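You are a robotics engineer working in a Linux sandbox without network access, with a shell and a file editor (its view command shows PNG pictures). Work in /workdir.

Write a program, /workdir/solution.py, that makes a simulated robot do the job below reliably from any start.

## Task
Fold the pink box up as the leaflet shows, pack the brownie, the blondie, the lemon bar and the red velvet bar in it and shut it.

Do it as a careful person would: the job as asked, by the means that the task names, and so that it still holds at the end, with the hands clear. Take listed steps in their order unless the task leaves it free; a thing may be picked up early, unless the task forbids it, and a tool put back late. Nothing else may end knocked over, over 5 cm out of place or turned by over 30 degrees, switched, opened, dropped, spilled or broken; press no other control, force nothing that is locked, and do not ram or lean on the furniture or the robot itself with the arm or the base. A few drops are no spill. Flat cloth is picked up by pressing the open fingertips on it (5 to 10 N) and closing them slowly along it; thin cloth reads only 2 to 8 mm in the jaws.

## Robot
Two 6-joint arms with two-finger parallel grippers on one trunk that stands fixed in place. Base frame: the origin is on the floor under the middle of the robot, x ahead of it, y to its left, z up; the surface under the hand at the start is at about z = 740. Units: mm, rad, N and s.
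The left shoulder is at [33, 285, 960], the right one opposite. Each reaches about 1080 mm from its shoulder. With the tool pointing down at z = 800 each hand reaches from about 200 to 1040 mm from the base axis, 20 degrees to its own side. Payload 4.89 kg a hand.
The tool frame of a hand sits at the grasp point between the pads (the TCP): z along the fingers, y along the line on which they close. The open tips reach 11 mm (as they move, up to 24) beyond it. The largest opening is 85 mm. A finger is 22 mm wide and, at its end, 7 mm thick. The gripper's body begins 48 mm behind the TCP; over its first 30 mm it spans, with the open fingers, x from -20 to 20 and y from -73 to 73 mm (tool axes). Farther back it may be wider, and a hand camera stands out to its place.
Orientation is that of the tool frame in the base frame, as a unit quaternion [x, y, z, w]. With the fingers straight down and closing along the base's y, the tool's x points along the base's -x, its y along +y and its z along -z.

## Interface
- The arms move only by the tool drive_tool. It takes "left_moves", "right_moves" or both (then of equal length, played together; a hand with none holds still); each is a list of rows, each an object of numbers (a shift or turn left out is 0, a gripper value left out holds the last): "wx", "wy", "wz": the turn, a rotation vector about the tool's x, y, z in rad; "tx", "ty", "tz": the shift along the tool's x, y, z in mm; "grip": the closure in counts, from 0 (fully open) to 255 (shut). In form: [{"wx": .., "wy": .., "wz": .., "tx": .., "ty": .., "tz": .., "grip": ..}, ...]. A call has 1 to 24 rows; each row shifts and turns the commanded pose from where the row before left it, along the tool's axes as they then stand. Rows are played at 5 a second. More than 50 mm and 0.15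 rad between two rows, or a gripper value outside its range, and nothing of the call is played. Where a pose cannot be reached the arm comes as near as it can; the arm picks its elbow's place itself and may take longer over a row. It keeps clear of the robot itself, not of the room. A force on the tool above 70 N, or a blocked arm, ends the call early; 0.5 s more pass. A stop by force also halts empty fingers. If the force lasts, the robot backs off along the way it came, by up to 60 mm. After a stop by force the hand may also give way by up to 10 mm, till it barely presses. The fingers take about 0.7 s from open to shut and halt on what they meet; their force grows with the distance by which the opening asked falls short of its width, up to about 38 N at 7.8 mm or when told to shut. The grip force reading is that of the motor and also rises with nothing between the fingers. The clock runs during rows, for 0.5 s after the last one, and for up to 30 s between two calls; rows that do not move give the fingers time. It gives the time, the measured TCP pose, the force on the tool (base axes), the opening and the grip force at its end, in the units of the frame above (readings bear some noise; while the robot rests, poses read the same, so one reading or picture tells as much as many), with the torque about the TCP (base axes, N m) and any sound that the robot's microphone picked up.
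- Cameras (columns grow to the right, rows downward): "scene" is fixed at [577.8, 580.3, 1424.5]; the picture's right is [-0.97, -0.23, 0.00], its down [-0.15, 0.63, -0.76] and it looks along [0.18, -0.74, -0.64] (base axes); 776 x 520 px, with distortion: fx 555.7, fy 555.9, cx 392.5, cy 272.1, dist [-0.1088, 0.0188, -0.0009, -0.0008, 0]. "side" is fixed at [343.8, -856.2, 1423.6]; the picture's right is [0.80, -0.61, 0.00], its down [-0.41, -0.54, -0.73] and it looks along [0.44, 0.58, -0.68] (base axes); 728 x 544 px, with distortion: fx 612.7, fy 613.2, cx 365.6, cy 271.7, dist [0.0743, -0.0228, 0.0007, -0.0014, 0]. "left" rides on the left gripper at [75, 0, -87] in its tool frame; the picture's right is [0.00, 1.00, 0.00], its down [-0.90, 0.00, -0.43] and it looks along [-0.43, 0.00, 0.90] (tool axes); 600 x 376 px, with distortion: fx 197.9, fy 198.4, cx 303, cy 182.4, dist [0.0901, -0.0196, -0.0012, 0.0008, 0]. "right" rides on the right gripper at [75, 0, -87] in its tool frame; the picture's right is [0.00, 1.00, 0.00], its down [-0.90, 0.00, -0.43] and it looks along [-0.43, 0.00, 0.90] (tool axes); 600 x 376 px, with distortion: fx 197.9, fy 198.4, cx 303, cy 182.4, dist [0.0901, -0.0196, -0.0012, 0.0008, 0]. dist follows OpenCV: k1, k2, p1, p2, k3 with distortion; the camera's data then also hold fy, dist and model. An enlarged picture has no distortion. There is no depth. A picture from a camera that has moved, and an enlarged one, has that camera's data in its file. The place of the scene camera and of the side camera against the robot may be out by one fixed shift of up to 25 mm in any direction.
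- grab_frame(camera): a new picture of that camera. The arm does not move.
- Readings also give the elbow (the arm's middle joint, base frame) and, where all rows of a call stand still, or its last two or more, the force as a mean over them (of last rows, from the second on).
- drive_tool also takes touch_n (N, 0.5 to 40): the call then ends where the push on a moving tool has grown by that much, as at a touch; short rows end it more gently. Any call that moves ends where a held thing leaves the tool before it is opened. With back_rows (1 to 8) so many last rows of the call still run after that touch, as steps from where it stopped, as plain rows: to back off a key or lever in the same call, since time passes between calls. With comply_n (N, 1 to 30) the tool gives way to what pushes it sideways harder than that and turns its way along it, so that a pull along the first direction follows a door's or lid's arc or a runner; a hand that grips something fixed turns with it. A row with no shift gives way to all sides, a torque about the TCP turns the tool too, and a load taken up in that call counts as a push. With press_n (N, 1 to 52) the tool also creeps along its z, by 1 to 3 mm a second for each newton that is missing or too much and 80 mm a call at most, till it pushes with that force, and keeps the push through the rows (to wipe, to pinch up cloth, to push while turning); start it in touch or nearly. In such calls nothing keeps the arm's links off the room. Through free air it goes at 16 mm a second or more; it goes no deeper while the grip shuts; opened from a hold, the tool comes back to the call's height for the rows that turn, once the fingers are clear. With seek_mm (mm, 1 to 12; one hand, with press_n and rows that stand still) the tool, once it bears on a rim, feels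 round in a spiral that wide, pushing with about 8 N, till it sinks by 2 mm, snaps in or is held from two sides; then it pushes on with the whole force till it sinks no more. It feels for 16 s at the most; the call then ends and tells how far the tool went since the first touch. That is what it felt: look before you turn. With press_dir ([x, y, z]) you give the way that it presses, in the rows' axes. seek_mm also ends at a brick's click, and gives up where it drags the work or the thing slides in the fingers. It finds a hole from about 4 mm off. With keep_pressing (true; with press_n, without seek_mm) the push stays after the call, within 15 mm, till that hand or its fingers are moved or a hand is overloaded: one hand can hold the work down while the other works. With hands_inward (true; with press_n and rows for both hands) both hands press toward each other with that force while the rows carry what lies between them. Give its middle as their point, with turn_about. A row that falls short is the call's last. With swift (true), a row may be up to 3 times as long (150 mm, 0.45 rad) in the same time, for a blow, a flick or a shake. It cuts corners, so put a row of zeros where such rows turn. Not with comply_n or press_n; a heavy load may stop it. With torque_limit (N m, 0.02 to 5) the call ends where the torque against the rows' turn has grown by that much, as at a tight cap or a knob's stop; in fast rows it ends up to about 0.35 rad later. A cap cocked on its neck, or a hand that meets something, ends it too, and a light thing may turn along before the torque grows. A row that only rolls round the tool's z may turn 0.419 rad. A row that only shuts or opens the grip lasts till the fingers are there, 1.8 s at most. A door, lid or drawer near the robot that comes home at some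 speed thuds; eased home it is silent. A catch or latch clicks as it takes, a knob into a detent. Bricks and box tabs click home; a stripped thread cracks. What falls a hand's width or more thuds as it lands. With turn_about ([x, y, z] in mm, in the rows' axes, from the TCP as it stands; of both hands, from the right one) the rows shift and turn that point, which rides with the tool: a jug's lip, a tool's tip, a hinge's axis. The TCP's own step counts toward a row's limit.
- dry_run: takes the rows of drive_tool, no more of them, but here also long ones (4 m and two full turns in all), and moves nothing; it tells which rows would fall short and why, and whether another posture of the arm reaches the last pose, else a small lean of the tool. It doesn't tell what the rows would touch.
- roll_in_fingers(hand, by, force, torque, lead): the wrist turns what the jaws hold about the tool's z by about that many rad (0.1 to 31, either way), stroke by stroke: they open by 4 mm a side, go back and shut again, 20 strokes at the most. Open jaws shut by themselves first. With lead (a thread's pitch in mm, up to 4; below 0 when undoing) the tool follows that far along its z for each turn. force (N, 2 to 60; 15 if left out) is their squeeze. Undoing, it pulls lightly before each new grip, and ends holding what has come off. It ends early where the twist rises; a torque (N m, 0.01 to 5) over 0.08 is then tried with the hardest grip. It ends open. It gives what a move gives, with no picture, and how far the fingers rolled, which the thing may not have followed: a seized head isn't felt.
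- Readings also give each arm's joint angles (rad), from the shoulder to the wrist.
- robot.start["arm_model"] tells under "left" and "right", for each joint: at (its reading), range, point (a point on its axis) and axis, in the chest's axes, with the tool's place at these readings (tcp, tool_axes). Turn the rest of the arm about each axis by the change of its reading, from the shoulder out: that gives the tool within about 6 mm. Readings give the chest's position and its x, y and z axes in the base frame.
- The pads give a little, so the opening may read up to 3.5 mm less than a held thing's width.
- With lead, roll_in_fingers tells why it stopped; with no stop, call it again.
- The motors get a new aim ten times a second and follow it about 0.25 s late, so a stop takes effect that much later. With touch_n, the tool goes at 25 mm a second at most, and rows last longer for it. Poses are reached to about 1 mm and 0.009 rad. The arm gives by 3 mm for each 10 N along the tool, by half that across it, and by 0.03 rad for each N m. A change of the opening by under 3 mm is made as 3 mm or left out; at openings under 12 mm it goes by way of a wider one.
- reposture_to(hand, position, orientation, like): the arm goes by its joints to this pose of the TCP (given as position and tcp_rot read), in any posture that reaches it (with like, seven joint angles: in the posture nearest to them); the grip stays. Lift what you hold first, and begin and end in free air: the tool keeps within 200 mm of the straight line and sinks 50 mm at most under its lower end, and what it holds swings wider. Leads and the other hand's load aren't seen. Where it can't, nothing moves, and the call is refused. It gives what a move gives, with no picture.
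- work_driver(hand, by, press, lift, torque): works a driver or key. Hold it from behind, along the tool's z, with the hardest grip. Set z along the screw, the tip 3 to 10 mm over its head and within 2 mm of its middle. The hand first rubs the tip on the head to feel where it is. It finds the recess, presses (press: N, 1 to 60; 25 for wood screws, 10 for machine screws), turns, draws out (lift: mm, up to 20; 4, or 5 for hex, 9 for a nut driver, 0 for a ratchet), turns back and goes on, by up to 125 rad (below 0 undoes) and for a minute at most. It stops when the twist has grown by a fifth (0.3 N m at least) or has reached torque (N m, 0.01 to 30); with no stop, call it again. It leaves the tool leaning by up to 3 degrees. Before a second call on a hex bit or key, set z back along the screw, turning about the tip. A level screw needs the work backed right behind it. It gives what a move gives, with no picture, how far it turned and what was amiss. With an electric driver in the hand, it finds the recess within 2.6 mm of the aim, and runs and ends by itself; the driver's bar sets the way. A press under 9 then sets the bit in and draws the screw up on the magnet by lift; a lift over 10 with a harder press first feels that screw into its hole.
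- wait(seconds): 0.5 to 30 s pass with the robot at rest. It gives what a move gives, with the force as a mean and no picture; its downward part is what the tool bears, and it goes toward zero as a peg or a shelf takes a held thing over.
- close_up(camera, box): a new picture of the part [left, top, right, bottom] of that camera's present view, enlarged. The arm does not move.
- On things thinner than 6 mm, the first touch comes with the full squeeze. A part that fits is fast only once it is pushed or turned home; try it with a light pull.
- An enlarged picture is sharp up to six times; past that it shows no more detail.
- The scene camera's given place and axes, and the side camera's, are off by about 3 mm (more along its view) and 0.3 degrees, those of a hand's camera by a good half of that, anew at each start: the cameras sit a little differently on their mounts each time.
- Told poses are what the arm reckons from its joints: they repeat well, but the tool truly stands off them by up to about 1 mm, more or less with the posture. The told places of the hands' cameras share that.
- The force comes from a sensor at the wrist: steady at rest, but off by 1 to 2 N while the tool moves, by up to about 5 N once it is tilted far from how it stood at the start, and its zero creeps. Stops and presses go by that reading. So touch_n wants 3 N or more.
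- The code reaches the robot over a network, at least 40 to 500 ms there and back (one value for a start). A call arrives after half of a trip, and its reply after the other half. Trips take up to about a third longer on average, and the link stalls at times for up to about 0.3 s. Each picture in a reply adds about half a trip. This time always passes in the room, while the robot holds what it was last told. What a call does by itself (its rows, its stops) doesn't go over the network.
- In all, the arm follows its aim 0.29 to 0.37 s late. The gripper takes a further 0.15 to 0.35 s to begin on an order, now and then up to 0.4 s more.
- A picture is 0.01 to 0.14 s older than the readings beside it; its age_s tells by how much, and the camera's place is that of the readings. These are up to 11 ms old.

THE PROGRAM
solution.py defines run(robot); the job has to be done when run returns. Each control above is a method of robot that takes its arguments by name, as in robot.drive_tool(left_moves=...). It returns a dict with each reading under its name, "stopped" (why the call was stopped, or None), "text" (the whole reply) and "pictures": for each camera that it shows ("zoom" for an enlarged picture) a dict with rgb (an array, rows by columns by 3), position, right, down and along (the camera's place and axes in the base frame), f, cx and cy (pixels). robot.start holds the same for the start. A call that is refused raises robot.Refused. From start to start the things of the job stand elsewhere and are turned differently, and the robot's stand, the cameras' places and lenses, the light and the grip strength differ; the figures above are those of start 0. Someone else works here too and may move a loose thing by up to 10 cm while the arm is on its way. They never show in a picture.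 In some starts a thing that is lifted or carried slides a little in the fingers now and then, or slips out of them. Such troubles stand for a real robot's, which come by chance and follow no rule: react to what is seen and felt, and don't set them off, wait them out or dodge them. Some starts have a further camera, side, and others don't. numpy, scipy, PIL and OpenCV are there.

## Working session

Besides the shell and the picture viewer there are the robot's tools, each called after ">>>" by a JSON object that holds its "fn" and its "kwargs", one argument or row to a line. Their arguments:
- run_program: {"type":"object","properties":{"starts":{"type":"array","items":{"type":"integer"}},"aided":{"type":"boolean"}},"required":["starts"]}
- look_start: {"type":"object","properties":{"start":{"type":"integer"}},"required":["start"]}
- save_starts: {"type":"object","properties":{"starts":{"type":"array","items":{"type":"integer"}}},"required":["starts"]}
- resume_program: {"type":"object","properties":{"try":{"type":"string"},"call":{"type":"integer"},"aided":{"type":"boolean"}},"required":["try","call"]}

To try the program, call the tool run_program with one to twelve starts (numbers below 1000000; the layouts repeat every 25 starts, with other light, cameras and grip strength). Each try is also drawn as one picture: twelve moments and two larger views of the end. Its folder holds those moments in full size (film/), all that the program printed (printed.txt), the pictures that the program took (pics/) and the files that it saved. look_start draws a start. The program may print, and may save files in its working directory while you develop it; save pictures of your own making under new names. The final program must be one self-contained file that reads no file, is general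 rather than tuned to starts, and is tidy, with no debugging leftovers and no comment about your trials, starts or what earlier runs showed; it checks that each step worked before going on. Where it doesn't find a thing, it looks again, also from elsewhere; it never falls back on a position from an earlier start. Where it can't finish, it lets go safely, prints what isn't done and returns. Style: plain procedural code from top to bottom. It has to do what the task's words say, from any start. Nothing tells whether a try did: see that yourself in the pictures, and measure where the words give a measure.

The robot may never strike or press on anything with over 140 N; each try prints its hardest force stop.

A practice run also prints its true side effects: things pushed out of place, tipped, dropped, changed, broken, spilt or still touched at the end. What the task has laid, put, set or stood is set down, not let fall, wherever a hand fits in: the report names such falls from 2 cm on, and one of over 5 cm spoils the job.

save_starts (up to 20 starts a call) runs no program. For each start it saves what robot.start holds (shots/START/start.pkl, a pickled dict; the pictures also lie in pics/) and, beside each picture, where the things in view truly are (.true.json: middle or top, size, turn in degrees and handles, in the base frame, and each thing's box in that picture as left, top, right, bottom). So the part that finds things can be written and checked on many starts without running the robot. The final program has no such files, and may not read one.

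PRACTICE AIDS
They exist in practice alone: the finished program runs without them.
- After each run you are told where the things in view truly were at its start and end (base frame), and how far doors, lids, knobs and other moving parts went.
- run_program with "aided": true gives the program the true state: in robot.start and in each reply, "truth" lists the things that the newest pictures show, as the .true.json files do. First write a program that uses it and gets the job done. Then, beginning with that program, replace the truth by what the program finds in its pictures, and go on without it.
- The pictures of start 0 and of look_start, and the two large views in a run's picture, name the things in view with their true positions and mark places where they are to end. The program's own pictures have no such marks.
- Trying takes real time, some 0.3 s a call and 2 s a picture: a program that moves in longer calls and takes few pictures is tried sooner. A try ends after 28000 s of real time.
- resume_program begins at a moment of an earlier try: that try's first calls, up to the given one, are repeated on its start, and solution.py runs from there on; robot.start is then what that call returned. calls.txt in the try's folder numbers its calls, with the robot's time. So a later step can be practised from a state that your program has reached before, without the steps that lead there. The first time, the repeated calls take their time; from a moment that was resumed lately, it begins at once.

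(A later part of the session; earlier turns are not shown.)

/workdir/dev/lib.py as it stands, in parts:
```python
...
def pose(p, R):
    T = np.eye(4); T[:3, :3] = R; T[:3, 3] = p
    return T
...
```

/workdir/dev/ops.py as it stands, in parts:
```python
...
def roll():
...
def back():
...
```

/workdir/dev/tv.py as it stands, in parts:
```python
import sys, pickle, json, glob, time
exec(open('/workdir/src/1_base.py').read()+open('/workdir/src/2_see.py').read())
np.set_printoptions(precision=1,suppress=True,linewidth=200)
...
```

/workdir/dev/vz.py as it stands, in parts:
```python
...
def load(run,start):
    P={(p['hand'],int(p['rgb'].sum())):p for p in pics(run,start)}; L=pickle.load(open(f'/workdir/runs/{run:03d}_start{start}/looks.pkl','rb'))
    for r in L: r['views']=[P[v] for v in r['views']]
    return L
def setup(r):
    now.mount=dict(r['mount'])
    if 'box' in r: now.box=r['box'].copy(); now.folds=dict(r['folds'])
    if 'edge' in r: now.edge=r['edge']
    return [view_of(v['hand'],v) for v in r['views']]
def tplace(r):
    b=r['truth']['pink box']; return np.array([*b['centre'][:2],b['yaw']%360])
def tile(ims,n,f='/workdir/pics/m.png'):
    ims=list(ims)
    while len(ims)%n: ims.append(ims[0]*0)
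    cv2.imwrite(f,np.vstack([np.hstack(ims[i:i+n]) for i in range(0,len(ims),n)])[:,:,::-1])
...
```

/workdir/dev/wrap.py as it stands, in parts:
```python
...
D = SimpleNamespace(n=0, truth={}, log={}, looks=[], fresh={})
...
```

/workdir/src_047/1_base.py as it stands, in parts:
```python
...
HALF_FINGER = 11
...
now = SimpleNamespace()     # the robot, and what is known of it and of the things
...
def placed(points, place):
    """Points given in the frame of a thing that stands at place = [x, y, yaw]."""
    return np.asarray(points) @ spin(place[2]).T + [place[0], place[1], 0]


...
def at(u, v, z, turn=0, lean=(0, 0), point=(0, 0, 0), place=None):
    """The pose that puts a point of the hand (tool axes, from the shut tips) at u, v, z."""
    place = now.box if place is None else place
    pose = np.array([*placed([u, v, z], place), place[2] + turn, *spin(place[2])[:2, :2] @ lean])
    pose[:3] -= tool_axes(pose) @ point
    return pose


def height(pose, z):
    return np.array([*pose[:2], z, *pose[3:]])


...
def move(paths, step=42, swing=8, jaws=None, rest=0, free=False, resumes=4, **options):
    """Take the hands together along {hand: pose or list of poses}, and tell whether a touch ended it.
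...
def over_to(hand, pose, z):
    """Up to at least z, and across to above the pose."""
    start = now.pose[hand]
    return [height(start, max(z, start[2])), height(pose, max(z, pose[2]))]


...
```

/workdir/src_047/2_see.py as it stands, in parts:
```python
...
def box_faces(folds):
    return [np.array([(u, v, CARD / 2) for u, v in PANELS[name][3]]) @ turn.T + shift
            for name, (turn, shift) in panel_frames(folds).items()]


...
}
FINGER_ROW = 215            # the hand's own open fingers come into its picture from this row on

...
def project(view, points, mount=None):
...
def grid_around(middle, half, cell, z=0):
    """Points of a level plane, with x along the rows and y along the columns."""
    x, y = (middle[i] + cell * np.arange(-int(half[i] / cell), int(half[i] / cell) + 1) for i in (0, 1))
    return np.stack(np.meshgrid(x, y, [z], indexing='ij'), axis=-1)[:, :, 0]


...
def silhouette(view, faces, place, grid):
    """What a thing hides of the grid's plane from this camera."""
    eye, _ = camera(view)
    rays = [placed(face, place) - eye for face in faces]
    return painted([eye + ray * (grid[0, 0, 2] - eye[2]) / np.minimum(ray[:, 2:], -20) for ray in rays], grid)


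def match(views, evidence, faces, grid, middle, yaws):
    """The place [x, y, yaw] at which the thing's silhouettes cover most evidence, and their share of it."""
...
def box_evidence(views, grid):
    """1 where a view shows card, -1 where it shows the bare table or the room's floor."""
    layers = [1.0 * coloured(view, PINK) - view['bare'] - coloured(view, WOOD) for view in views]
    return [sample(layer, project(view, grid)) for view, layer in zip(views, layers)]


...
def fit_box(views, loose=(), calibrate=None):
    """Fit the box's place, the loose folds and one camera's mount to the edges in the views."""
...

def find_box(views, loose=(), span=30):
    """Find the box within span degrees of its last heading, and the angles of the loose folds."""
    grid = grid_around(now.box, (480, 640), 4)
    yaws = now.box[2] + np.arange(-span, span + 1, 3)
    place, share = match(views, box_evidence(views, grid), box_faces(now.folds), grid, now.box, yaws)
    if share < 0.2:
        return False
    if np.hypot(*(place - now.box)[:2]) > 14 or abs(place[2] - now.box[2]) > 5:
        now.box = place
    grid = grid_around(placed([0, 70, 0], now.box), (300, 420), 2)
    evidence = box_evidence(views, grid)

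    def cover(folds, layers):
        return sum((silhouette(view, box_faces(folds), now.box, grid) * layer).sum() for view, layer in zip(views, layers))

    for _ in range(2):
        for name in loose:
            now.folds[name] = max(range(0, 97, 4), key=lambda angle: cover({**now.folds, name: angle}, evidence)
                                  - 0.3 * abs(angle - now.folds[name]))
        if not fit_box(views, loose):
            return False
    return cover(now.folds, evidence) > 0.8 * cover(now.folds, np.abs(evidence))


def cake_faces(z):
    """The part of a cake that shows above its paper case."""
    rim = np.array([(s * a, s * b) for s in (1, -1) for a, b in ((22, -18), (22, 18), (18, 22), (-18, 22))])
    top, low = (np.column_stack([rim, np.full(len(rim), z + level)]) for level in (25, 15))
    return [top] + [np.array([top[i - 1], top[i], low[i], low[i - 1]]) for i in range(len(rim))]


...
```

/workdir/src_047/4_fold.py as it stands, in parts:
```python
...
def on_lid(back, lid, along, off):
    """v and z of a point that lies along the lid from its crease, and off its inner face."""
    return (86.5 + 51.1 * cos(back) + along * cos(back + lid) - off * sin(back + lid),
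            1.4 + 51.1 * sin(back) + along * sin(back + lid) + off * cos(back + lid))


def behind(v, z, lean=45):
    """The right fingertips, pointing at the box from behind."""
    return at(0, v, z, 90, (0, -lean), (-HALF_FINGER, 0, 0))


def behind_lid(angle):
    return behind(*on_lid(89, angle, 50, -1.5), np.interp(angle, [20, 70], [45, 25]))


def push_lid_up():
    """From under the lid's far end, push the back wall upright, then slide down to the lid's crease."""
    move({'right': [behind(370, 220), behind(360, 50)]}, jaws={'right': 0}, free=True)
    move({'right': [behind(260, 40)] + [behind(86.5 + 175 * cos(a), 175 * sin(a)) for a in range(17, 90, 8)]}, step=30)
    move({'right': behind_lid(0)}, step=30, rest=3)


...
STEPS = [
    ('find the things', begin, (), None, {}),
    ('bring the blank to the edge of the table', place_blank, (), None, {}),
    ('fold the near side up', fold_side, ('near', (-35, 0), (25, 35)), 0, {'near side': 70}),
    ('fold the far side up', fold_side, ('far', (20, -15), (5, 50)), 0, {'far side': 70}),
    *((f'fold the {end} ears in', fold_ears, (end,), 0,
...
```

```bash
cd /workdir && sed -n '/== 2 /,/== 12/p' runs/047_start6/trace.txt | cut -c1-150 | sed -n '62,215p'
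```

```text
<95> e[-0.3  0.6  0.1] near side:83 far side:81 far front ear:87 near front ear:86 | far=80 eFF=87 eNF=84
== 6 raise the front wall
96 t228 hold_down:203 r[-0.3  4.5 34.6] F[0 1 0] w0.0/20.2 
97 t229 hold_down:204 r[-0.4  4.5  8.1] F[0 1 1] w0.0/20.6 
98 t232 hold_down:206 r[-0.2  4.9  4. ] F[12  2 45] w0.0/15.2 
99 t236 raise_wall:895 l[ 104.1 -134.9  -24.5] F[0 1 0] w0.0/20.5 
100 t240 raise_wall:896 l[ 80.2 -98.4  19.9] F[  4 -10  -2] w0.0/20.2 
101 t244 raise_wall:897 l[ 120.4 -128.8  199.7] F[0 0 0] w0.0/19.9 
102 t246 let_go:212<raise_wall:898 r[-0.9  5.3 91.2] F[0 0 0] w0.0/19.6 
103 t251 look:526 l[ -39.2 -200.9  149.4] F[0 0 0] w0.0/20.2 r[-39.8  70.1 210.5] F[1 1 0] w0.0/20.3 
<105> e[0.3 0.2 0.4] front wall:46 | h1=46
== 7 roll the inner wall over and lock it
106 t258 hold_down:203 r[-0.4 55.1 34.3] F[0 1 0] w0.0/20.4 
107 t259 hold_down:204 r[-0.7 54.9  8. ] F[1 1 1] w0.0/20.1 
108 t262 hold_down:206 r[-0.9 55.1  4.4] F[11  0 43] w0.0/15.4 
109 t266 crease_wall_top:908 l[  -0.5 -177.6   96.3] F[1 0 1] w49.6/0.1 
110 t268 crease_wall_top:909 l[   0.7 -124.7   41.4] F[1 0 1] w49.2/0.1 
111 t271 set_jaws:190<crease_wall_top:910 l[  -0.  -124.8   40.5] F[-1  1  1] w3.1/20.1 
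112 t277 crease_wall_top:913 l[   0.1 -136.8   10.1] F[-1 -3  3] w3.1/19.8 
113 t278 crease_wall_top:913 l[  -0.1 -136.9    9.4] F[-1 -3  3] w3.1/20.0 
114 t280 crease_wall_top:914 l[   0.2 -122.2   41.6] F[-2  0 -1] w3.1/19.7 
115 t283 set_jaws:190<crease_wall_top:915 l[   0.1 -122.2   41.4] F[0 0 0] w43.9/0.0 
116 t285 crease_wall_top:916 l[   0.2 -115.6  117.3] F[0 1 0] w43.9/0.0 
117 t288 square_sides:925 l[117.1 -45.2  42.3] F[0 0 0] w0.0/20.1 
118 t291 square_sides:926 l[111.6 -45.2 110. ] F[0 1 0] w0.0/20.3 
119 t295 square_sides:925 l[-116.3  -45.2   42.7] F[0 0 0] w0.0/20.7 
120 t298 square_sides:926 l[-111.3  -44.5  110.2] F[0 0 0] w0.0/20.2 
121 t301 roll_inner_wall:940 l[  -0.3 -178.4   55.9] F[2 0 1] w43.6/0.2 
122 t304 roll_inner_wall:941 l[ -0.2 -73.6  56.7] F[ 2 -3  2] w43.9/0.5 
123 t307 roll_inner_wall:942 l[  0.1 -66.9  42. ] F[-1  0  3] w43.9/0.7 
124 t310 roll_inner_wall:943 l[ -0.3 -65.8  25. ] F[-1  0  5] w45.1/1.3 
125 t312 roll_inner_wall:945 l[ -0.5 -70.1  20.6] F[-1  2  4] w35.5/1.1 
126 t314 roll_inner_wall:945 l[ -0.1 -75.3  18.1] F[0 0 2] w24.8/1.6 stopped in row 4 (left hand): the held thing left the tool; the commanded pose is
127 t316 move:178<roll_inner_wall:945 l[ -0.1 -75.6  18.1] F[-1  3  2] w24.4/1.7 
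128 t317 roll_inner_wall:946 l[ -0.7 -75.3  13.3] F[0 1 6] w24.8/2.7 
129 t320 roll_inner_wall:947 l[ -0.7 -76.5  13.2] F[ 1  6 13] w23.2/23.7 
130 t323 roll_inner_wall:950 l[ -0.8 -78.3  13.7] F[-2  7  2] w19.6/20.0 
131 t325 roll_inner_wall:951 l[ -0.8 -78.6  13.7] F[ 1  7 12] w19.2/19.4 
132 t327 roll_inner_wall:953 l[ -1.1 -80.6  13.3] F[ 2  4 10] w14.4/24.7 
133 t330 roll_inner_wall:953 l[ -1.  -83.5  12. ] F[ 1 -7  9] w10.8/20.9 
134 t332 roll_inner_wall:953 l[ -1.  -83.3  11.8] F[ 0 -2  9] w9.2/18.7 
135 t334 roll_inner_wall:950 l[ -1.  -83.2  11.8] F[-1 -3 -2] w9.2/17.9 
136 t336 roll_inner_wall:951 l[ -1.1 -83.2  11.8] F[ 1 -3 14] w9.2/18.2 
137 t338 roll_inner_wall:953 l[ -1.2 -81.4  11.3] F[-3  6  6] w13.2/23.8 
138 t340 roll_inner_wall:953 l[ -1.  -83.8  10. ] F[ 0 -7  5] w11.5/23.3 heard: click, click
139 t341 roll_inner_wall:953 l[ -1.  -82.8   9.8] F[-2 -1  3] w9.2/18.2 
140 t344 set_jaws:190<roll_inner_wall:956 l[  0.1 -82.3   8.5] F[-1  0  1] w30.4/0.0 
141 t346 roll_inner_wall:957 l[ -0.2 -83.4  80.1] F[0 0 0] w30.4/0.1 
142 t347 roll_inner_wall:959 l[ -0.5 -82.1  61.9] F[0 0 0] w0.0/20.4 
143 t350 roll_inner_wall:960 l[ -0.1 -82.   54.2] F[ 0 -1  2] w0.0/20.2 stopped in row 6 (left hand): the force on the tool changed by as much as was 
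144 t351 roll_inner_wall:961 l[  0.3 -83.3  79.5] F[-1  0  0] w0.0/19.8 
145 t353 let_go:212<lock_front_wall:971 r[-1.8 55.6 70.5] F[0 1 0] w0.0/20.5 
146 t358 look:526 l[ -39.5 -199.5  150.2] F[0 0 0] w0.0/20.0 r[-39.8  70.  209.7] F[1 1 0] w0.0/20.2 
<148> e[ 0.4 -0.3 -0.3] front wall:89 | far=90 near=90 eNF=90 h1=90 h2=83 h3=96
== 8 raise the back wall
149 t364 park_right:790 r[  0.7 357.8 231.2] F[0 1 0] w0.0/19.9 
150 t367 grip_wall:757 l[ -0.2 -83.   80.5] F[0 0 0] w30.8/0.1 
151 t369 grip_wall:758 l[  0.3 -82.7  25.1] F[0 0 0] w30.8/0.1 
152 t371 set_jaws:190<grip_wall:759 l[  0.4 -82.7  24.9] F[0 0 0] w9.6/24.9 
153 t374 bring_to:781 l[ -29.1 -189.9   24.9] F[0 1 0] w9.6/24.3 
154 t376 set_jaws:190<release_wall:765 l[  0.4 -83.   24.9] F[0 0 0] w30.4/0.1 
155 t378 let_go:212<release_wall:766 l[ -0.  -82.6  79.3] F[ 0  0 -1] w30.4/0.0 
156 t382 look:526 l[ -39.4 -200.4  150.5] F[0 0 0] w0.0/20.8 r[-40.7  69.7 209.9] F[0 1 0] w0.0/20.5 
<158> e[ 0.8  0.1 -0.3]  | 
159 t387 grip_wall:757 l[  0.1 -83.   79.7] F[-1  0  0] w30.8/0.0 
160 t389 grip_wall:758 l[ -0.3 -82.8  25.2] F[-1  0  0] w30.8/0.0 
161 t392 set_jaws:190<grip_wall:759 l[ -0.3 -82.9  24.8] F[0 0 0] w9.6/24.5 
162 t394 swing_ear:864 r[-54.2 117.3  62.2] F[0 1 0] w0.0/20.3 
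163 t399 swing_ear:865 r[-57.9  45.1  21.6] F[1 1 0] w0.0/20.7 
164 t401 swing_ear:866 r[-45.  107.7  79.9] F[0 1 0] w0.0/20.2 
165 t403 swing_ear:864 r[ 55.1 117.5  61.7] F[0 1 0] w0.0/21.0 
166 t408 swing_ear:865 r[58.  44.7 22.4] F[-1  1  0] w0.0/20.2 
167 t410 swing_ear:866 r[ 45.2 107.8  79.8] F[0 1 0] w0.0/19.6 
168 t412 raise_back_wall:1005 r[ 60.  149.5 109. ] F[0 1 0] w0.0/19.8 
169 t414 set_jaws:190<release_wall:765 l[ -0.1 -82.7  24.8] F[0 0 0] w30.4/0.2 
170 t416 let_go:212<release_wall:766 l[  0.1 -83.   80.3] F[0 0 0] w30.4/0.0 
171 t420 hold_down:203 l[-0.5 14.8 34.6] F[0 0 1] w0.0/20.7 
172 t422 hold_down:204 l[ 0.1 14.8 12.8] F[0 0 1] w0.0/20.4 
173 t424 hold_down:206 l[-0.1 14.6  7. ] F[12 -4 45] w0.0/15.3 
174 t429 raise_wall:895 r[138.9 250.5 -24.4] F[0 2 1] w0.0/20.6 
175 t435 raise_wall:896 r[118.2 108.6 136.5] F[0 2 1] w0.0/20.6 
176 t437 raise_wall:896 r[118.4  97.2 137.1] F[0 3 0] w0.0/20.3 
177 t441 raise_wall:897 r[160.3 245.8 200.1] F[0 1 0] w0.0/20.2 
178 t443 let_go:212<raise_wall:898 l[-0.5 15.7 87.5] F[0 0 1] w0.0/19.6 
179 t448 look:526 l[-40.4 -69.6 150. ] F[-1  0  0] w0.0/20.5 r[-40.  199.8 209.2] F[0 2 0] w0.0/20.5 
<181> e[ 0.1 -0.9 -0.2] back wall:30 | eFB=96 eNB=94 back=31
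== 9 fold the near wing
182 t452 park_right:790 r[ -0.1 360.3 230.9] F[0 1 0] w0.0/20.3 
183 t456 crease:827 l[-18.9 161.9  76.7] F[0 0 2] w0.0/20.1 
184 t458 crease:828 l[-18.2 189.6  33.5] F[1 0 1] w0.0/20.5 
185 t460 hold_down:203 l[-18.5 213.1  34.9] F[1 0 1] w0.0/19.9 
186 t462 hold_down:204 l[-20.2 213.6  14.4] F[1 0 2] w0.0/20.5 
187 t464 hold_down:206 l[-20.4 213.7   9. ] F[11 -7 42] w0.0/15.7 
188 t468 crease:832 r[140.1 246.6  17.8] F[0 1 0] w0.0/20.0 
189 t470 crease:835 r[139.6 244.6 -11.4] F[0 0 0] w0.0/20.6 
190 t472 crease:838 r[130.7 245.  -12.8] F[4 1 0] w0.0/15.5 
191 t474 crease:838 r[130.6 244.9 -13.6] F[9 1 1] w0.0/15.5 
192 t476 crease:838 r[130.2 245.2 -13.4] F[14  3  2] w0.0/15.2 
193 t479 lift:814<crease:843 r[115.  245.4  19.4] F[8 2 1] w0.0/14.9 
194 t483 crease:849 r[ 52.3 254.8   7.7] F[5 0 7] w0.0/15.0 
195 t486 crease:851 r[117.9 255.4  75.6] F[0 1 0] w0.0/19.7 
196 t488 park_right:790 r[  0.4 359.7 230. ] F[0 1 0] w0.0/20.5 
197 t491 crease:854 l[-19.9 163.5  51.1] F[0 0 1] w0.0/19.7 
198 t493 let_go:212<crease:855 l[-20.6 165.7 133.8] F[0 0 1] w0.0/20.5 
199 t498 look:526 l[-40.5 -70.4 149.5] F[0 0 1] w0.0/20.2 r[-39.6 200.2 210.8] F[0 1 1] w0.0/20.1 
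<201> e[-0.1 -1.2  0.1] back wall:23 near wing:97 | back=24 wN=97
== 10 fold the far wing
202 t503 park_right:790 r[ -0.8 360.4 230.2] F[0 0 0] w0.0/20.1 
203 t507 crease:827 l[  9.9 171.4  64.3] F[1 0 1] w0.0/19.7 
204 t509 crease:828 l[ 10.3 188.5  32.4] F[1 0 1] w0.0/20.2 
205 t511 hold_down:203 l[ 10.7 213.   33.4] F[0 0 2] w0.0/15.1 
206 t512 hold_down:204 l[  8.8 213.4  15.9] F[1 0 2] w0.0/20.4 
207 t514 hold_down:206 l[  9.3 213.3   9.1] F[10 -6 42] w0.0/14.6 
208 t518 crease:832 r[-140.5  234.7   18.6] F[0 1 1] w0.0/20.2 
209 t521 crease:835 r[-139.7  235.2    0.2] F[2 1 5] w0.0/20.1 
210 t523 crease:838 r[-131.1  234.9    0.2] F[-2  2  4] w0.0/20.1 
211 t524 crease:838 r[-130.6  235.     0.3] F[-8  1  2] w0.0/15.1 
212 t526 crease:838 r[-130.6  235.1    0.4] F[-16  -1   1] w0.0/15.4 
213 t530 lift:814<crease:843 r[-119.7  235.3   29.7] F[-10   0   2] w0.0/15.2 
214 t531 crease:845 r[-141.   235.3   36.2] F[0 1 0] w0.0/20.1 
215 t533 crease:846 r[-135.3  264.6    2. ] F[0 0 1] w0.0/19.5 
216 t536 lift:814<crease:847 r[-113.   264.8   26.5] F[-3  1 -2] w0.0/15.0 
217 t540 crease:849 r[-54.2 264.8   7.7] F[-4  2  6] w0.0/15.4 
218 t543 crease:851 r[-118.6  265.2   75.4] F[1 1 0] w0.0/20.6 
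219 t546 park_right:790 r[  0.7 359.6 229. ] F[0 1 0] w0.0/20.0 
220 t548 crease:854 l[ 10.5 173.5  39.7] F[0 0 1] w0.0/19.9 
221 t550 let_go:212<crease:855 l[  9.9 174.8 135. ] F[1 0 1] w0.0/20.1 
222 t555 look:526 l[-40.  -69.6 150.1] F[-1  0  0] w0.0/20.3 r[-40.7 199.9 210.3] F[-1  1  0] w0.0/19.7 
<224> e[ 0.2 -0.3 -0.1] back wall:23 far wing:97 | wF=97
== 11 fold the flap
225 t560 park_right:790 r[  1.  359.3 230.7] F[0 1 0] w0.0/19.8 
226 t564 crease:827 l[  9.2 171.4  65.9] F[0 0 1] w0.0/20.1 
227 t566 crease:828 l[  9.1 190.   33.8] F[1 0 1] w0.0/20.3 
228 t568 hold_down:203 l[  9.2 213.8  34.9] F[0 0 1] w0.0/20.4 
229 t569 hold_down:204 l[  9.9 213.5  15. ] F[1 0 1] w0.0/17.5 
230 t572 hold_down:206 l[  9.7 213.    9.2] F[10 -7 43] w0.0/15.2 
231 t577 crease:832 r[  1.1 362.3  18. ] F[0 1 0] w0.0/20.6 
232 t579 crease:835 r[ -0.1 363.2   0.2] F[3 1 8] w0.0/20.8 
233 t581 crease:838 r[ -0.3 354.9   0.3] F[1 4 6] w0.0/14.8 
234 t583 crease:838 r[ -0.3 354.9   0.4] F[2 9 5] w0.0/15.6 
235 t585 crease:838 r[ -0.3 354.8   0.4] F[ 1 15  5] w0.0/15.0 
236 t588 lift:814<crease:843 r[ -0.5 343.4  29.8] F[ 1 12  5] w0.0/15.2 
237 t589 crease:845 r[  0.  364.9  35.6] F[0 1 0] w0.0/19.9 
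238 t591 crease:846 r[  0.3 357.9   2. ] F[0 1 0] w0.0/20.2 
239 t594 lift:814<crease:847 r[  0.  335.8  27.3] F[ 0  4 -2] w0.0/15.2 
240 t596 crease:849 r[  0.2 298.2  34.9] F[0 4 0] w0.0/14.9 
241 t598 crease:851 r[  0.1 342.6  75.4] F[0 1 0] w0.0/20.1 
242 t602 park_right:790 r[ -0.3 359.7 230.6] F[0 1 0] w0.0/20.0 
243 t605 crease:854 l[ 10.  172.8  40.6] F[0 0 0] w0.0/20.6 
244 t607 let_go:212<crease:855 l[  9.1 174.4 134. ] F[0 0 0] w0.0/20.2 
245 t612 look:526 l[-39.8 -69.9 150.6] F[0 0 0] w0.0/20.1 r[-40.4 199.4 211. ] F[0 1 0] w0.0/20.0 
<247> e[ 0.6 -0.6 -0.2] back wall:24 flap:61 | flap=59
== 12 pack the brownie
```

```bash
cd /workdir && cat dev/u3.py; python3 - <<'E'
import re
p='/workdir/src/2_see.py'; s=open(p).read()
a=s.index('def find_box('); b=s.index('def cake_faces(')
new='''def find_box(views, loose=(), span=30):
    """Find the box within span degrees of its last heading, and the angles of the loose folds."""
    grid = grid_around(now.box, (480, 640), 4)
    yaws = now.box[2] + np.arange(-span, span + 1, 3)
    matched, share = match(views, box_evidence(views, grid), box_faces(now.folds), grid, now.box, yaws)
    if share < 0.2:
        return False
    moved = np.hypot(*(matched - now.box)[:2]) > 14 or abs(matched[2] - now.box[2]) > 5
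    grid = grid_around(placed([0, 70, 0], matched), (300, 420), 2)
    evidence = box_evidence(views, grid)

    def cover(place, folds, layers=evidence):
        return sum((silhouette(view, box_faces(folds), place, grid) * layer).sum() for view, layer in zip(views, layers))

    def best_folds(place):
        folds = dict(now.folds)
        for name in loose:
            folds[name] = max(range(0, 97, 4), key=lambda angle: cover(place, {**folds, name: angle})
                              - 0.3 * abs(angle - folds[name]))
        return place, folds

    for places in ([now.box, matched] if moved else [now.box], None):
        now.box, now.folds = max(map(best_folds, places or [now.box]), key=lambda guess: cover(*guess))
        if not fit_box(views, loose):
            return False
    return cover(now.box, now.folds) > 0.8 * cover(now.box, now.folds, np.abs(evidence))


'''
open(p,'w').write(s[:a]+new+s[b:])
E
cat > dev/u3.py <<'E'
"""u3.py RUNS [all]: offline re-score of box looks"""
import sys; sys.path.insert(0,'/workdir/dev')
exec(open('/workdir/dev/u3_head.txt').read())
E
git status 2>/dev/null | head -1
```

```text
exec(open('/workdir/dev/vz.py').read())
from multiprocessing import Pool
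TN = {'far side': 'left side', 'near side': 'right side', 'far back ear': 'left back ear', 'far front ear': 'left front ear', 'near back ear': 'right back ear', 'near front ear': 'right front ear', 'far wing': 'left lid wing', 'near wing': 'right lid wing', 'flap': 'lid flap'}
def tf(r,name):
    g = lambda n: r['truth'].get('pink box ' + n, {}).get('now', 0)
    return g('wall top') + g('inner wall') if name == 'inner wall' else g(TN.get(name, name))
def one(a):
    out=[]
    for r in load(*a):
        if r['kind']!='box' or 'truth' not in r: continue
        V=setup(r); now.agree=0; r['loose']=sorted(r['loose'],key=lambda n:n!='lid'); ok=find_box(V,r['loose'],r['span']); e=now.box-tplace(r)
        bad=(not ok) or now.agree<0.9 or np.abs(e).max()>2.5 or any(abs(now.folds[n]-tf(r,n))>12 for n in r['loose'])
        out.append((bad,f"{a} <{r['n']}> {len(V)} a{now.agree:.2f} {'' if ok else 'FAIL'} e{e} "+' '.join(f"{n}:{now.folds[n]:.0f}/{tf(r,n):.0f}" for n in r['loose'])))
    return out
runs=[int(x) for x in sys.argv[1].split(',')]
A=[(r,int(d.split('start')[1])) for r in runs for d in glob.glob(f'/workdir/runs/{r:03d}_start*') if glob.glob(d+'/looks.pkl')]
cv2.setNumThreads(1)
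R=sum(Pool(2).map(one,A),[])
for b,s in R:
    if b or len(sys.argv)>2: print(s)
print(sum(b for b,_ in R),'bad of',len(R))
```

```bash
cd /workdir && python3 - <<'E'
p='/workdir/src/2_see.py'; s=open(p).read()
a=s.index('    for places in ([now.box, matched]'); b=s.index('def cake_faces(')
new='''    places = [now.box, matched] if moved else [now.box]
    for _ in range(2):
        now.box, now.folds = max(map(best_folds, places), key=lambda guess: cover(*guess))
        if not fit_box(views, loose):
            return False
        places = [now.box]
    return cover(now.box, now.folds) > 0.8 * cover(now.box, now.folds, np.abs(evidence))


'''
open(p,'w').write(s[:a]+new+s[b:])
E
cat > dev/u3.py <<'E'
exec(open('/workdir/dev/vz.py').read())
from multiprocessing import Pool
import os
TN = {'far side': 'left side', 'near side': 'right side', 'far back ear': 'left back ear', 'far front ear': 'left front ear', 'near back ear': 'right back ear', 'near front ear': 'right front ear', 'far wing': 'left lid wing', 'near wing': 'right lid wing', 'flap': 'lid flap'}
def tf(r,name):
    g = lambda n: r['truth'].get('pink box ' + n, {}).get('now', 0)
    return g('wall top') + g('inner wall') if name == 'inner wall' else g(TN.get(name, name))
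def one(a):
    out=[]
    for r in load(*a):
        if r['kind']!='box' or 'truth' not in r: continue
        if os.environ.get('LID') and 'lid' not in r['loose']: continue
        V=setup(r)
        if 'lid' in r['loose']: r['loose']=os.environ.get('LID','lid,back wall').split(',')
        ok=find_box(V,r['loose'],r['span']); e=now.box-tplace(r)
        bad=(not ok) or np.abs(e).max()>2.5 or any(abs(now.folds[n]-tf(r,n))>12 for n in r['loose'])
        out.append((bad,f"{a} <{r['n']}> {len(V)} {'' if ok else 'FAIL'} e{e} "+' '.join(f"{n}:{now.folds[n]:.0f}/{tf(r,n):.0f}" for n in r['loose'])))
    return out
runs=[int(x) for x in sys.argv[1].split(',')]
A=[(r,int(d.split('start')[1])) for r in runs for d in glob.glob(f'/workdir/runs/{r:03d}_start*') if glob.glob(d+'/looks.pkl')]
cv2.setNumThreads(1)
R=sum(Pool(2).map(one,A),[])
for b,s in R:
    if b or len(sys.argv)>2: print(s)
print(sum(b for b,_ in R),'bad of',len(R))
E
cat dev/vz.py | head -40; for L in "lid,back wall" "lid" "lid,flap" "lid,flap,back wall"; do echo "== $L"; LID="$L" python3 dev/u3.py 43,47,42 all; done
```

```text
import sys, pickle, glob, time
exec(''.join(open(f).read() for f in sorted(glob.glob('/workdir/src/*.py'))))
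np.set_printoptions(precision=1,suppress=True,linewidth=200)
import json
def pic(f):
    j={k:(np.array(v) if isinstance(v,list) else v) for k,v in json.load(open(f[:-3]+'json')).items()}; j['rgb']=cv2.imread(f)[:,:,::-1].copy(); j['file']=f; j['hand']=f.split('_')[-1][:-4]; return j
def pics(run,start): return [pic(f) for f in sorted(glob.glob(f'/workdir/runs/{run:03d}_start{start}/pics/*t.png'))]
def load(run,start):
    P={(p['hand'],int(p['rgb'].sum())):p for p in pics(run,start)}; L=pickle.load(open(f'/workdir/runs/{run:03d}_start{start}/looks.pkl','rb'))
    for r in L: r['views']=[P[v] for v in r['views']]
    return L
def setup(r):
    now.mount=dict(r['mount'])
    if 'box' in r: now.box=r['box'].copy(); now.folds=dict(r['folds'])
    if 'edge' in r: now.edge=r['edge']
    return [view_of(v['hand'],v) for v in r['views']]
def tplace(r):
    b=r['truth']['pink box']; return np.array([*b['centre'][:2],b['yaw']%360])
def tile(ims,n,f='/workdir/pics/m.png'):
    ims=list(ims)
    while len(ims)%n: ims.append(ims[0]*0)
    cv2.imwrite(f,np.vstack([np.hstack(ims[i:i+n]) for i in range(0,len(ims),n)])[:,:,::-1])
def clouds(D,cols,f='/workdir/pics/m.png'):
    R=[(-.2,1.6),(-1.7,.4),(-3.2,.3)]; ims=[]
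    for i,j in ((0,1),(0,2),(1,2)):
        im=np.full((480,480,3),255,np.uint8); X=lambda a,k:np.clip((np.asarray(a)-R[k][0])/(R[k][1]-R[k][0])*479,0,479).astype(int)
        for t in np.arange(-3.2,1.7,.2):
            if R[i][0]<t<R[i][1]: im[:,X(t,i)]=215; cv2.putText(im,f'{t:.1f}',(int(X(t,i))-10,475),0,.33,(0,0,0))
            if R[j][0]<t<R[j][1]: im[479-X(t,j)]=215; cv2.putText(im,f'{t:.1f}',(0,479-int(X(t,j))),0,.33,(0,0,0))
        for k,col in cols.items():
            if k in D: a=np.concatenate(D[k]); a=a[np.random.permutation(len(a))[:4000]]; im[479-X(a[:,j],j),X(a[:,i],i)]=col
        ims.append(im)
    tile(ims,3,f)
COLS={'pink':(255,0,255),'floor':(0,160,0),'brownie':(90,40,0),'blondie':(255,130,0),'lemon bar':(170,170,0),'red velvet bar':(255,0,0),'other':(0,0,255)}
== lid,back wall
(43, 1) <344> 2  e[-1.9  0.3 -0.4] lid:111/94 back wall:87/88
(43, 1) <347> 2  e[ 5.1  0.4 -0.4] lid:111/94 back wall:84/88
(43, 13) <364> 2  e[ 0.1  1.1 -0.3] lid:1/49 back wall:84/90
(43, 13) <381> 2  e[0.1 0.6 0.2] lid:61/60 back wall:80/90
(43, 13) <384> 2  e[ 4.4 -0.5 -0. ] lid:53/50 back wall:49/90
(43, 13) <401> 2  e[-1.1  1.2  0.2] lid:10/50 back wall:79/91
(43, 13) <418> 2 FAIL e[10.7  2.   0.1] lid:23/51 back wall:71/90
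(47, 12) <360> 2  e[-1.  -1.2  0.1] lid:93/94 back wall:88/88
(47, 28) <361> 2  e[-0.4 -0.5  0.2] lid:111/93 back wall:87/88
(47, 4) <371> 2  e[-0.8  0.  -0.1] lid:111/93 back wall:87/88
(47, 9) <354> 2  e[-1.3 -0.4 -0.2] lid:91/93 back wall:88/88
(47, 7) <338> 2  e[-0.2  0.9 -0.2] lid:107/94 back wall:86/88
(47, 0) <335> 2  e[-1.3  0.2 -0.2] lid:92/94 back wall:87/88
(47, 6) <375> 2  e[ 0.8 -0.8  0.2] lid:95/94 back wall:88/88
(47, 14) <401> 2  e[-1.8 -0.8  0.4] lid:111/94 back wall:87/88
(42, 5) <349> 2  e[-1.8  0.8  0.2] lid:111/94 back wall:86/88
11 bad of 16
== lid
(43, 1) <344> 2  e[-0.8  0.5 -0.8] lid:87/94
(43, 1) <347> 2  e[ 5.   0.4 -0.4] lid:98/94
(43, 13) <364> 2  e[  4.5 -30.5   0.5] lid:10/49
(43, 13) <381> 2  e[4.8 0.6 0.1] lid:51/60
(43, 13) <384> 2  e[ 4.4 -0.4 -0. ] lid:54/50
(43, 13) <401> 2  e[-6.   1.2  0.2] lid:-1/50
(43, 13) <418> 2 FAIL e[-6.   1.9  0. ] lid:2/51
(47, 12) <360> 2  e[-1.2 -1.4 -0. ] lid:91/94
(47, 28) <361> 2  e[ 0.4 -0.8  0.2] lid:91/93
(47, 4) <371> 2  e[-0.8 -0.2 -0. ] lid:90/93
(47, 9) <354> 2  e[-1.3 -0.6 -0.2] lid:90/93
(47, 7) <338> 2  e[ 0.2  0.6 -0. ] lid:95/94
(47, 0) <335> 2  e[-0.7  0.  -0.3] lid:91/94
(47, 6) <375> 2  e[-2.1 -1.2  0.5] lid:86/94
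(47, 14) <401> 2  e[-1.7 -1.1  0.4] lid:90/94
(42, 5) <349> 2  e[-1.6  0.7  0.1] lid:87/94
6 bad of 16
== lid,flap
(43, 1) <344> 2  e[-1.6 -0.  -0.4] lid:89/94 flap:74/86
(43, 1) <347> 2  e[ 5.   0.4 -0.4] lid:98/94 flap:88/86
(43, 13) <364> 2  e[ -0.1 -32.   -0.2] lid:7/49 flap:78/56
(43, 13) <381> 2  e[4.7 0.5 0.1] lid:51/60 flap:79/66
(43, 13) <384> 2  e[ 4.1 -0.4 -0.1] lid:51/50 flap:70/66
(43, 13) <401> 2  e[  3.  -27.5   0.7] lid:9/50 flap:86/60
(43, 13) <418> 2  e[  4.  -26.2   0.1] lid:10/51 flap:87/60
(47, 12) <360> 2  e[-0.8 -1.4  0.1] lid:91/94 flap:74/86
(47, 28) <361> 2  e[-0.6 -0.8  0.1] lid:91/93 flap:73/87
(47, 4) <371> 2  e[-0.8 -0.2 -0. ] lid:90/93 flap:74/87
(47, 9) <354> 2  e[-1.3 -0.6 -0.2] lid:90/93 flap:74/86
(47, 7) <338> 2  e[-1.9  0.6 -0.1] lid:90/94 flap:74/86
(47, 0) <335> 2  e[-0.8  0.  -0.3] lid:91/94 flap:74/86
(47, 6) <375> 2  e[-0.8 -1.3  0.5] lid:92/94 flap:53/86
(47, 14) <401> 2  e[-1.5 -1.1  0.4] lid:90/94 flap:74/86
(42, 5) <349> 2  e[-1.3  0.7  0.2] lid:91/94 flap:75/86
13 bad of 16
== lid,flap,back wall
(43, 1) <344> 2  e[-1.2  0.3 -0.4] lid:95/94 flap:70/86 back wall:87/88
(43, 1) <347> 2  e[ 5.1  0.4 -0.4] lid:111/94 flap:88/86 back wall:84/88
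(43, 13) <364> 2  e[ -1.  -26.   -0.3] lid:20/49 flap:74/56 back wall:78/90
(43, 13) <381> 2  e[0.2 0.6 0.2] lid:61/60 flap:66/66 back wall:80/90
(43, 13) <384> 2  e[ 4.1 -0.4 -0.1] lid:50/50 flap:41/66 back wall:49/90
(43, 13) <401> 2  e[ -5.3 -26.1   0.3] lid:19/50 flap:72/60 back wall:78/91
(43, 13) <418> 2  e[ -2.1 -25.5   0.1] lid:22/51 flap:78/60 back wall:78/90
(47, 12) <360> 2  e[-1.  -1.2  0.1] lid:92/94 flap:72/86 back wall:88/88
(47, 28) <361> 2  e[-0.3 -0.6  0.1] lid:92/93 flap:72/87 back wall:88/88
(47, 4) <371> 2  e[-0.8  0.  -0.1] lid:91/93 flap:73/87 back wall:88/88
(47, 9) <354> 2  e[-1.3 -0.4 -0.2] lid:91/93 flap:73/86 back wall:88/88
(47, 7) <338> 2  e[-0.8  0.8 -0. ] lid:95/94 flap:69/86 back wall:86/88
(47, 0) <335> 2  e[-1.2  0.2 -0.2] lid:93/94 flap:72/86 back wall:87/88
(47, 6) <375> 2  e[-1.6 -0.9  0.3] lid:111/94 flap:64/86 back wall:87/88
(47, 14) <401> 2  e[ 0.4 -0.8  0.4] lid:96/94 flap:70/86 back wall:88/88
(42, 5) <349> 2  e[-1.5  0.8  0.3] lid:93/94 flap:72/86 back wall:86/88
15 bad of 16
```

```bash
cd /workdir && cat > dev/w2.py <<'E'
exec(open('/workdir/dev/vz.py').read())
L=[r for r in load(43,13) if r['kind']=='box' and 'lid' in r['loose']]
ims=[]
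for r in (L[0],L[3]):
    V=setup(r); now.box=tplace(r); now.folds.update({'lid':50,'back wall':90,'flap':58})
    for v in V:
        im=v['rgb'].copy()
        for f in box_faces(now.folds):
            ring=np.linspace(f,np.roll(f,-1,axis=0),6,endpoint=False,axis=1).reshape(-1,3)
            cv2.polylines(im,[project(v,placed(ring,now.box)).round().astype(np.int32)],True,(0,255,0),1)
        ims.append(im)
tile(ims,2)
E
python3 dev/w2.py
```

```text
(no output)
```

View /workdir/pics/m.png

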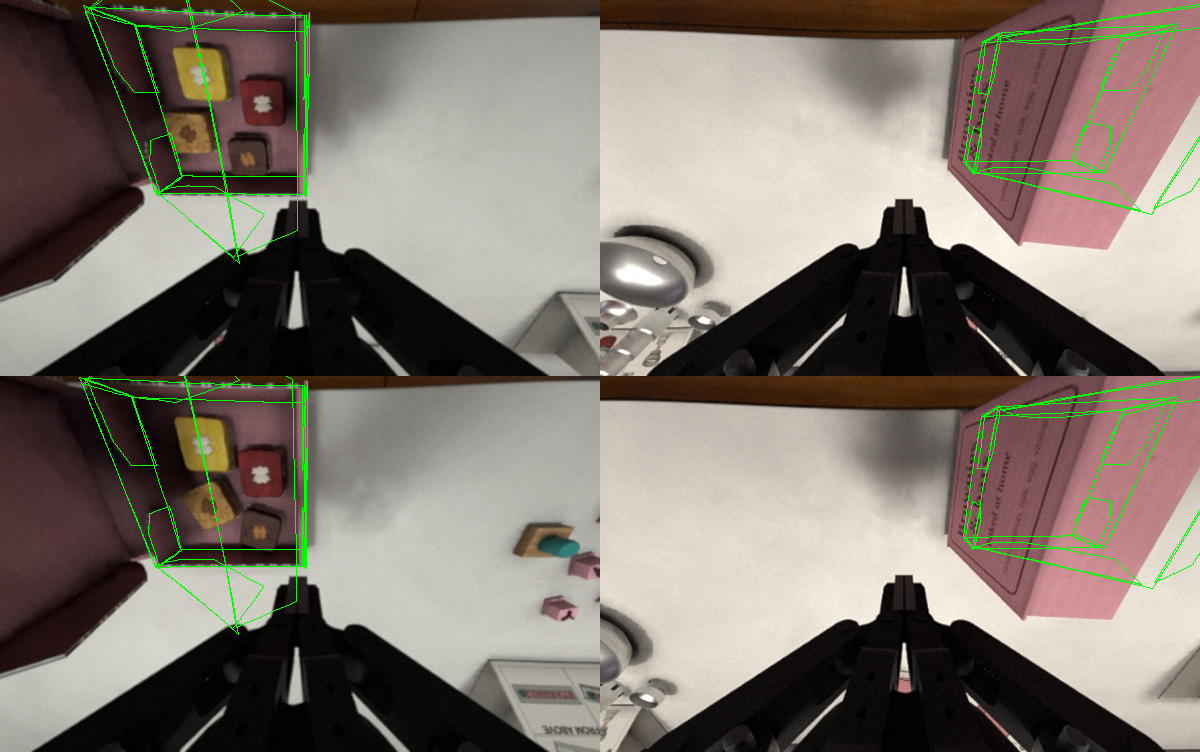

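```bash
cd /workdir && cat > dev/x4.py <<'E'

_shut = shut; D.bad = 1
def bad_shut():
    if not D.bad: return _shut()
    D.bad -= 1
    def top(slope, along=62): return behind(*on_lid(89.5, 90.5 - slope, along, -1.5), 25)
    def front(v, z, lean=30): return at(0, v, z, -90, (0, lean), (-HALF_FINGER, 0, 0))
    move({'left': over_to('left', front(-110, 35, 20), 100) + [front(-110, 35, 20)]}, jaws={'left': 0}, free=True)
    move({'left': front(-90, 35, 20)})
    move({'right': height(now.pose['right'], 240)})
    push_lid_up()
    move({'right': [behind_lid(angle) for angle in (15, 30, 45, 52)] + [top(36)]}, step=20)
    move({'left': [front(-125, 50), front(-150, 120)], 'right': [top(30), top(22)]}, step=20, rest=1)
    move({'right': top(10)}, step=3)
    move({'right': [top(8, 80), top(6, 110)]}, step=15)
    move({'right': top(3.5, 110)}, step=3, rest=5)
    move({'right': height(now.pose['right'], 240)}, step=25, free=True)
    now.folds.update({'back wall': 89, 'lid': 91, 'flap': 88})
STEPS[16] = ('shut', bad_shut, *STEPS[16][2:])
E
python3 b.py -p shut,push_lid -r 43 16 -s 13 dev/x4.py
```

```text
043_start13 call 347 t 719.8
```

>>> {"fn": "resume_program", "kwargs": {
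  "try": "043_start13",
  "call": 347,
  "aided": true
}}

```text
start 13: the program ran to its end; ended at 806 s after 57 calls; force stops 3, the hardest at 88 N; side effects: none; picture: runs/048_start13/film.png
truly, at the start (base frame, mm): pink box middle [753.0, -85.0, 741.0], turned -162.0 degrees; brownie middle [667.0, 153.0, 753.0], turned 111.0 degrees; pink box inside top [753.0, -86.0, 743.0], turned -162.0 degrees; blondie middle [785.0, 251.0, 753.0], turned 127.0 degrees; lemon bar middle [973.0, 86.0, 753.0], turned 156.0 degrees; red velvet bar middle [667.0, 261.0, 753.0], turned -128.0 degrees; teal stop peg middle [750.0, 445.0, 761.0], turned 180.0 degrees; pink box right back ear middle [685.0, -224.0, 741.0], turned to 0.0 degrees (shut 90.0, open 0.0); peg block middle [750.0, 445.0, 747.0], turned -90.0 degrees; letter t tile middle [715.0, 515.0, 752.0], turned -102.0 degrees; pink box right lid wing middle [728.0, -326.0, 741.0], turned to 0.0 degrees (shut 90.0, open 0.0); pink box right side middle [651.0, -117.0, 741.0], turned to -0.0 degrees (shut 90.0, open 0.0); letter a tile middle [785.0, 515.0, 752.0], turned -70.0 degrees; pink box back wall middle [787.0, -192.0, 741.0], turned to -0.0 degrees (shut 90.0, open 0.0); pink box lid middle [820.0, -293.0, 741.0], turned to 0.0 degrees (shut 90.0, open 0.0); letter y tile middle [855.0, 515.0, 752.0], turned -74.0 degrees
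truly, at the end (base frame, mm): pink box middle [693.0, -71.0, 741.0], turned -180.0 degrees; brownie middle [739.0, -54.0, 756.0], turned 180.0 degrees; pink box inside top [693.0, -73.0, 743.0], turned -180.0 degrees; blondie middle [711.0, -117.0, 756.0], turned 90.0 degrees; lemon bar middle [652.0, -90.0, 756.0], turned 180.0 degrees; red velvet bar middle [677.0, -31.0, 756.0], turned 180.0 degrees; pink box lid flap middle [693.0, -140.0, 952.0], turned to 46.9 degrees (shut 90.0, open 0.0); pink box wall top middle [693.0, 13.0, 793.0], turned to 88.6 degrees (shut 90.0, open 0.0); pink box lid middle [693.0, -174.0, 861.0], turned to 50.4 degrees (shut 90.0, open 0.0); pink box left lid wing middle [768.0, -154.0, 861.0], turned to 96.1 degrees (shut 90.0, open 0.0); pink box front wall middle [693.0, 16.0, 767.0], turned to 89.4 degrees (shut 90.0, open 0.0); pink box inner wall middle [693.0, 9.0, 768.0], turned to 90.6 degrees (shut 90.0, open 0.0); pink box right lid wing middle [618.0, -154.0, 861.0], turned to 96.2 degrees (shut 90.0, open 0.0); pink box left side middle [775.0, -71.0, 767.0], turned to 89.2 degrees (shut 90.0, open 0.0); pink box right side middle [611.0, -71.0, 767.0], turned to 89.4 degrees (shut 90.0, open 0.0); pink box left back ear middle [746.0, -155.0, 767.0], turned to 88.9 degrees (shut 90.0, open 0.0)
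truly, parts that move: pink box right back ear turns from 90 (shut) to 0 (open) degrees: 0 at the start, 0 to 93.7 on the way, 90.3 at the end; pink box right lid wing turns from 90 (shut) to 0 (open) degrees: 0 at the start, 0 to 96.2 on the way, 96.2 at the end; pink box right side turns from 90 (shut) to 0 (open) degrees: -0 at the start, -0 to 89.5 on the way, 89.4 at the end; pink box back wall turns from 90 (shut) to 0 (open) degrees: -0 at the start, -0 to 90.6 on the way, 50.9 at the end; pink box lid turns from 90 (shut) to 0 (open) degrees: 0 at the start, -1.3 to 86.1 on the way, 50.4 at the end; pink box wall top turns from 90 (shut) to 0 (open) degrees: 82.9 at the start, 82.9 to 88.6 on the way, 88.6 at the end; pink box inner wall turns from 90 (shut) to 0 (open) degrees: 96.2 at the start, 90.6 to 96.2 on the way, 90.6 at the end; pink box front wall turns from 90 (shut) to 0 (open) degrees: 89.5 at the start, 89.4 to 90.4 on the way, 89.4 at the end
=16@347 <374> FAIL e[17.5  1.3 -0.1] lid:23 back wall:79 | eFB=89
<377> e[  1.1 -29.1  -0.2] lid:22 back wall:86 | back=52
  [381] shut:1029 stopped in row 1 (left hand): the force on the tool passed its limit at 86 N (the readings are from after the stop); the commanded
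<381> WITHDRAW a move was stopped: stopped in row 1 (left hand): the force on the tool passed its limit at 86 N (the readings are from after the stop); the commanded pose is now the measured one
<385> e[  2.  -32.5   4.7] lid:4 back wall:96 | 
  [389] shut:1029 stopped in row 1 (left hand): the force on the tool passed its limit at 88 N (the readings are from after the stop); the commanded
<389> WITHDRAW a move was stopped: stopped in row 1 (left hand): the force on the tool passed its limit at 88 N (the readings are from after the stop); the commanded pose is now the measured one
<393> FAIL e[  0.  -17.5  -4.3] lid:4 back wall:96 | 
<396> e[  1.1 -28.4   0.3] lid:18 back wall:87 | 
  [400] shut:1029 stopped in row 1 (left hand): the force on the tool passed its limit at 79 N (the readings are from after the stop); the commanded
<400> WITHDRAW a move was stopped: stopped in row 1 (left hand): the force on the tool passed its limit at 79 N (the readings are from after the stop); the commanded pose is now the measured one
<404> e[  0.4 -31.    0.6] lid:7 back wall:92 | 
Stopped, as a move was stopped: stopped in row 1 (left hand): the force on the tool passed its limit at 79 N (the readings are from after the stop); the commanded pose is now the measured one. Not done: shut
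end 404 805.1
```

```bash
cd /workdir && grep -h "^<" runs/043_start0/trace.txt runs/043_start3/trace.txt | grep -i "front wall" | cut -c1-160; python3 - <<'E'
p='/workdir/src/2_see.py'; s=open(p).read()
a=s.index('def find_box('); b=s.index('def cake_faces(')
new='''def find_box(views, loose=(), span=30):
    """Find the box within span degrees of its last heading, and the angles of the loose folds.

    These stand either about as they were left, or have sprung back.
    """
    wide = grid_around(now.box, (480, 640), 4)
    guesses = []
    for folds in [now.folds] + [{**now.folds, **dict.fromkeys(loose, SPRUNG)}] * bool(loose):
        yaws = now.box[2] + np.arange(-span, span + 1, 3)
        place, share = match(views, box_evidence(views, wide), box_faces(folds), wide, now.box, yaws)
        moved = np.hypot(*(place - now.box)[:2]) > 14 or abs(place[2] - now.box[2]) > 5
        guesses += [(place if moved else now.box, folds)] * bool(share > 0.2)
    if not guesses:
        return False
    grid = grid_around(placed([0, 70, 0], guesses[0][0]), (300, 420), 2)
    evidence = box_evidence(views, grid)

    def cover(place, folds, layers=evidence):
        return sum((silhouette(view, box_faces(folds), place, grid) * layer).sum() for view, layer in zip(views, layers))

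    def refolded(place, folds):
        for name in loose:
            folds = max(({**folds, name: angle} for angle in range(0, 97, 4)),
                        key=lambda tried: cover(place, tried) - 0.3 * abs(tried[name] - now.folds[name]))
        return place, folds

    for _ in range(2):
        now.box, now.folds = max((refolded(*guess) for guess in guesses), key=lambda guess: cover(*guess))
        if not fit_box(views, loose):
            return False
        guesses = [(now.box, now.folds)]
    return cover(now.box, now.folds) > 0.8 * cover(now.box, now.folds, np.abs(evidence))


'''
s=s[:a]+new+s[b:]
s=s.replace("FINGER_ROW = 215 ","SPRUNG = 50                 # about where a square fold comes back to if nothing holds it\nFINGER_ROW = 215 ")
open(p,'w').write(s)
E
LID="lid,back wall" python3 dev/u3.py 43,47,48 all
```

```text
<123> e[-0.6  0.9 -0.5] front wall:47 | h1=46
<172> e[-1.8  0.2  0.9] front wall:60 | far=88 near=89 eNF=86 h1=51 h2=54 h3=62
<188> e[-1.2  0.3  0.8] front wall:58 | h1=42 h2=62 h3=27
<205> e[-2.   1.1 -0. ] front wall:59 | h2=68
<222> e[-2.   0.5 -0.1] front wall:59 | h2=72 h3=20
<139> e[ 0.4 -0.8  0.4] front wall:45 | h1=46
<188> e[-4.7 -1.3  1.6] front wall:59 | far=86 near=88 eFF=84 eNF=86 h1=51 h2=56 h3=47
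<554> e[-5.3 -0.8  1.6] front wall:58 | h1=42
<718> e[-5.2 -0.9  1.6] front wall:58 | 
<763> e[-4.1 -0.9  0.9] front wall:58 | 
(43, 1) <344> 2  e[-1.9  0.3 -0.4] lid:111/94 back wall:87/88
(43, 1) <347> 2  e[ 5.1  0.4 -0.4] lid:111/94 back wall:84/88
(43, 13) <364> 2  e[ 0.1  1.1 -0.3] lid:1/49 back wall:84/90
(43, 13) <381> 2  e[0.1 0.6 0.2] lid:61/60 back wall:80/90
(43, 13) <384> 2  e[ 4.4 -0.5 -0. ] lid:53/50 back wall:49/90
(43, 13) <401> 2  e[-1.1  1.2  0.2] lid:10/50 back wall:79/91
(43, 13) <418> 2 FAIL e[10.7  2.   0.1] lid:23/51 back wall:71/90
(47, 12) <360> 2  e[-1.  -1.2  0.1] lid:93/94 back wall:88/88
(47, 28) <361> 2  e[-0.4 -0.5  0.2] lid:111/93 back wall:87/88
(47, 4) <371> 2  e[-0.8  0.  -0.1] lid:111/93 back wall:87/88
(47, 9) <354> 2  e[-1.3 -0.4 -0.2] lid:91/93 back wall:88/88
(47, 7) <338> 2  e[-0.2  0.9 -0.2] lid:107/94 back wall:86/88
(47, 0) <335> 2  e[-1.3  0.2 -0.2] lid:92/94 back wall:87/88
(47, 6) <375> 2  e[ 0.8 -0.8  0.2] lid:95/94 back wall:88/88
(47, 14) <401> 2  e[-1.8 -0.8  0.4] lid:111/94 back wall:87/88
(48, 13) <374> 2 FAIL e[17.5  1.3 -0.1] lid:23/51 back wall:79/91
(48, 13) <377> 2  e[ 0.4 -0.2 -0.2] lid:53/51 back wall:49/52
(48, 13) <385> 2  e[ -0.2 -26.1  -0.2] lid:22/51 back wall:81/51
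(48, 13) <393> 2 FAIL e[  0.  -17.5  -4.3] lid:4/50 back wall:96/51
(48, 13) <396> 2  e[ 0.7 -0.4  0.2] lid:49/50 back wall:51/51
(48, 13) <404> 2 FAIL e[ 14.8 -25.7  -0.1] lid:1/50 back wall:100/51
14 bad of 21
```

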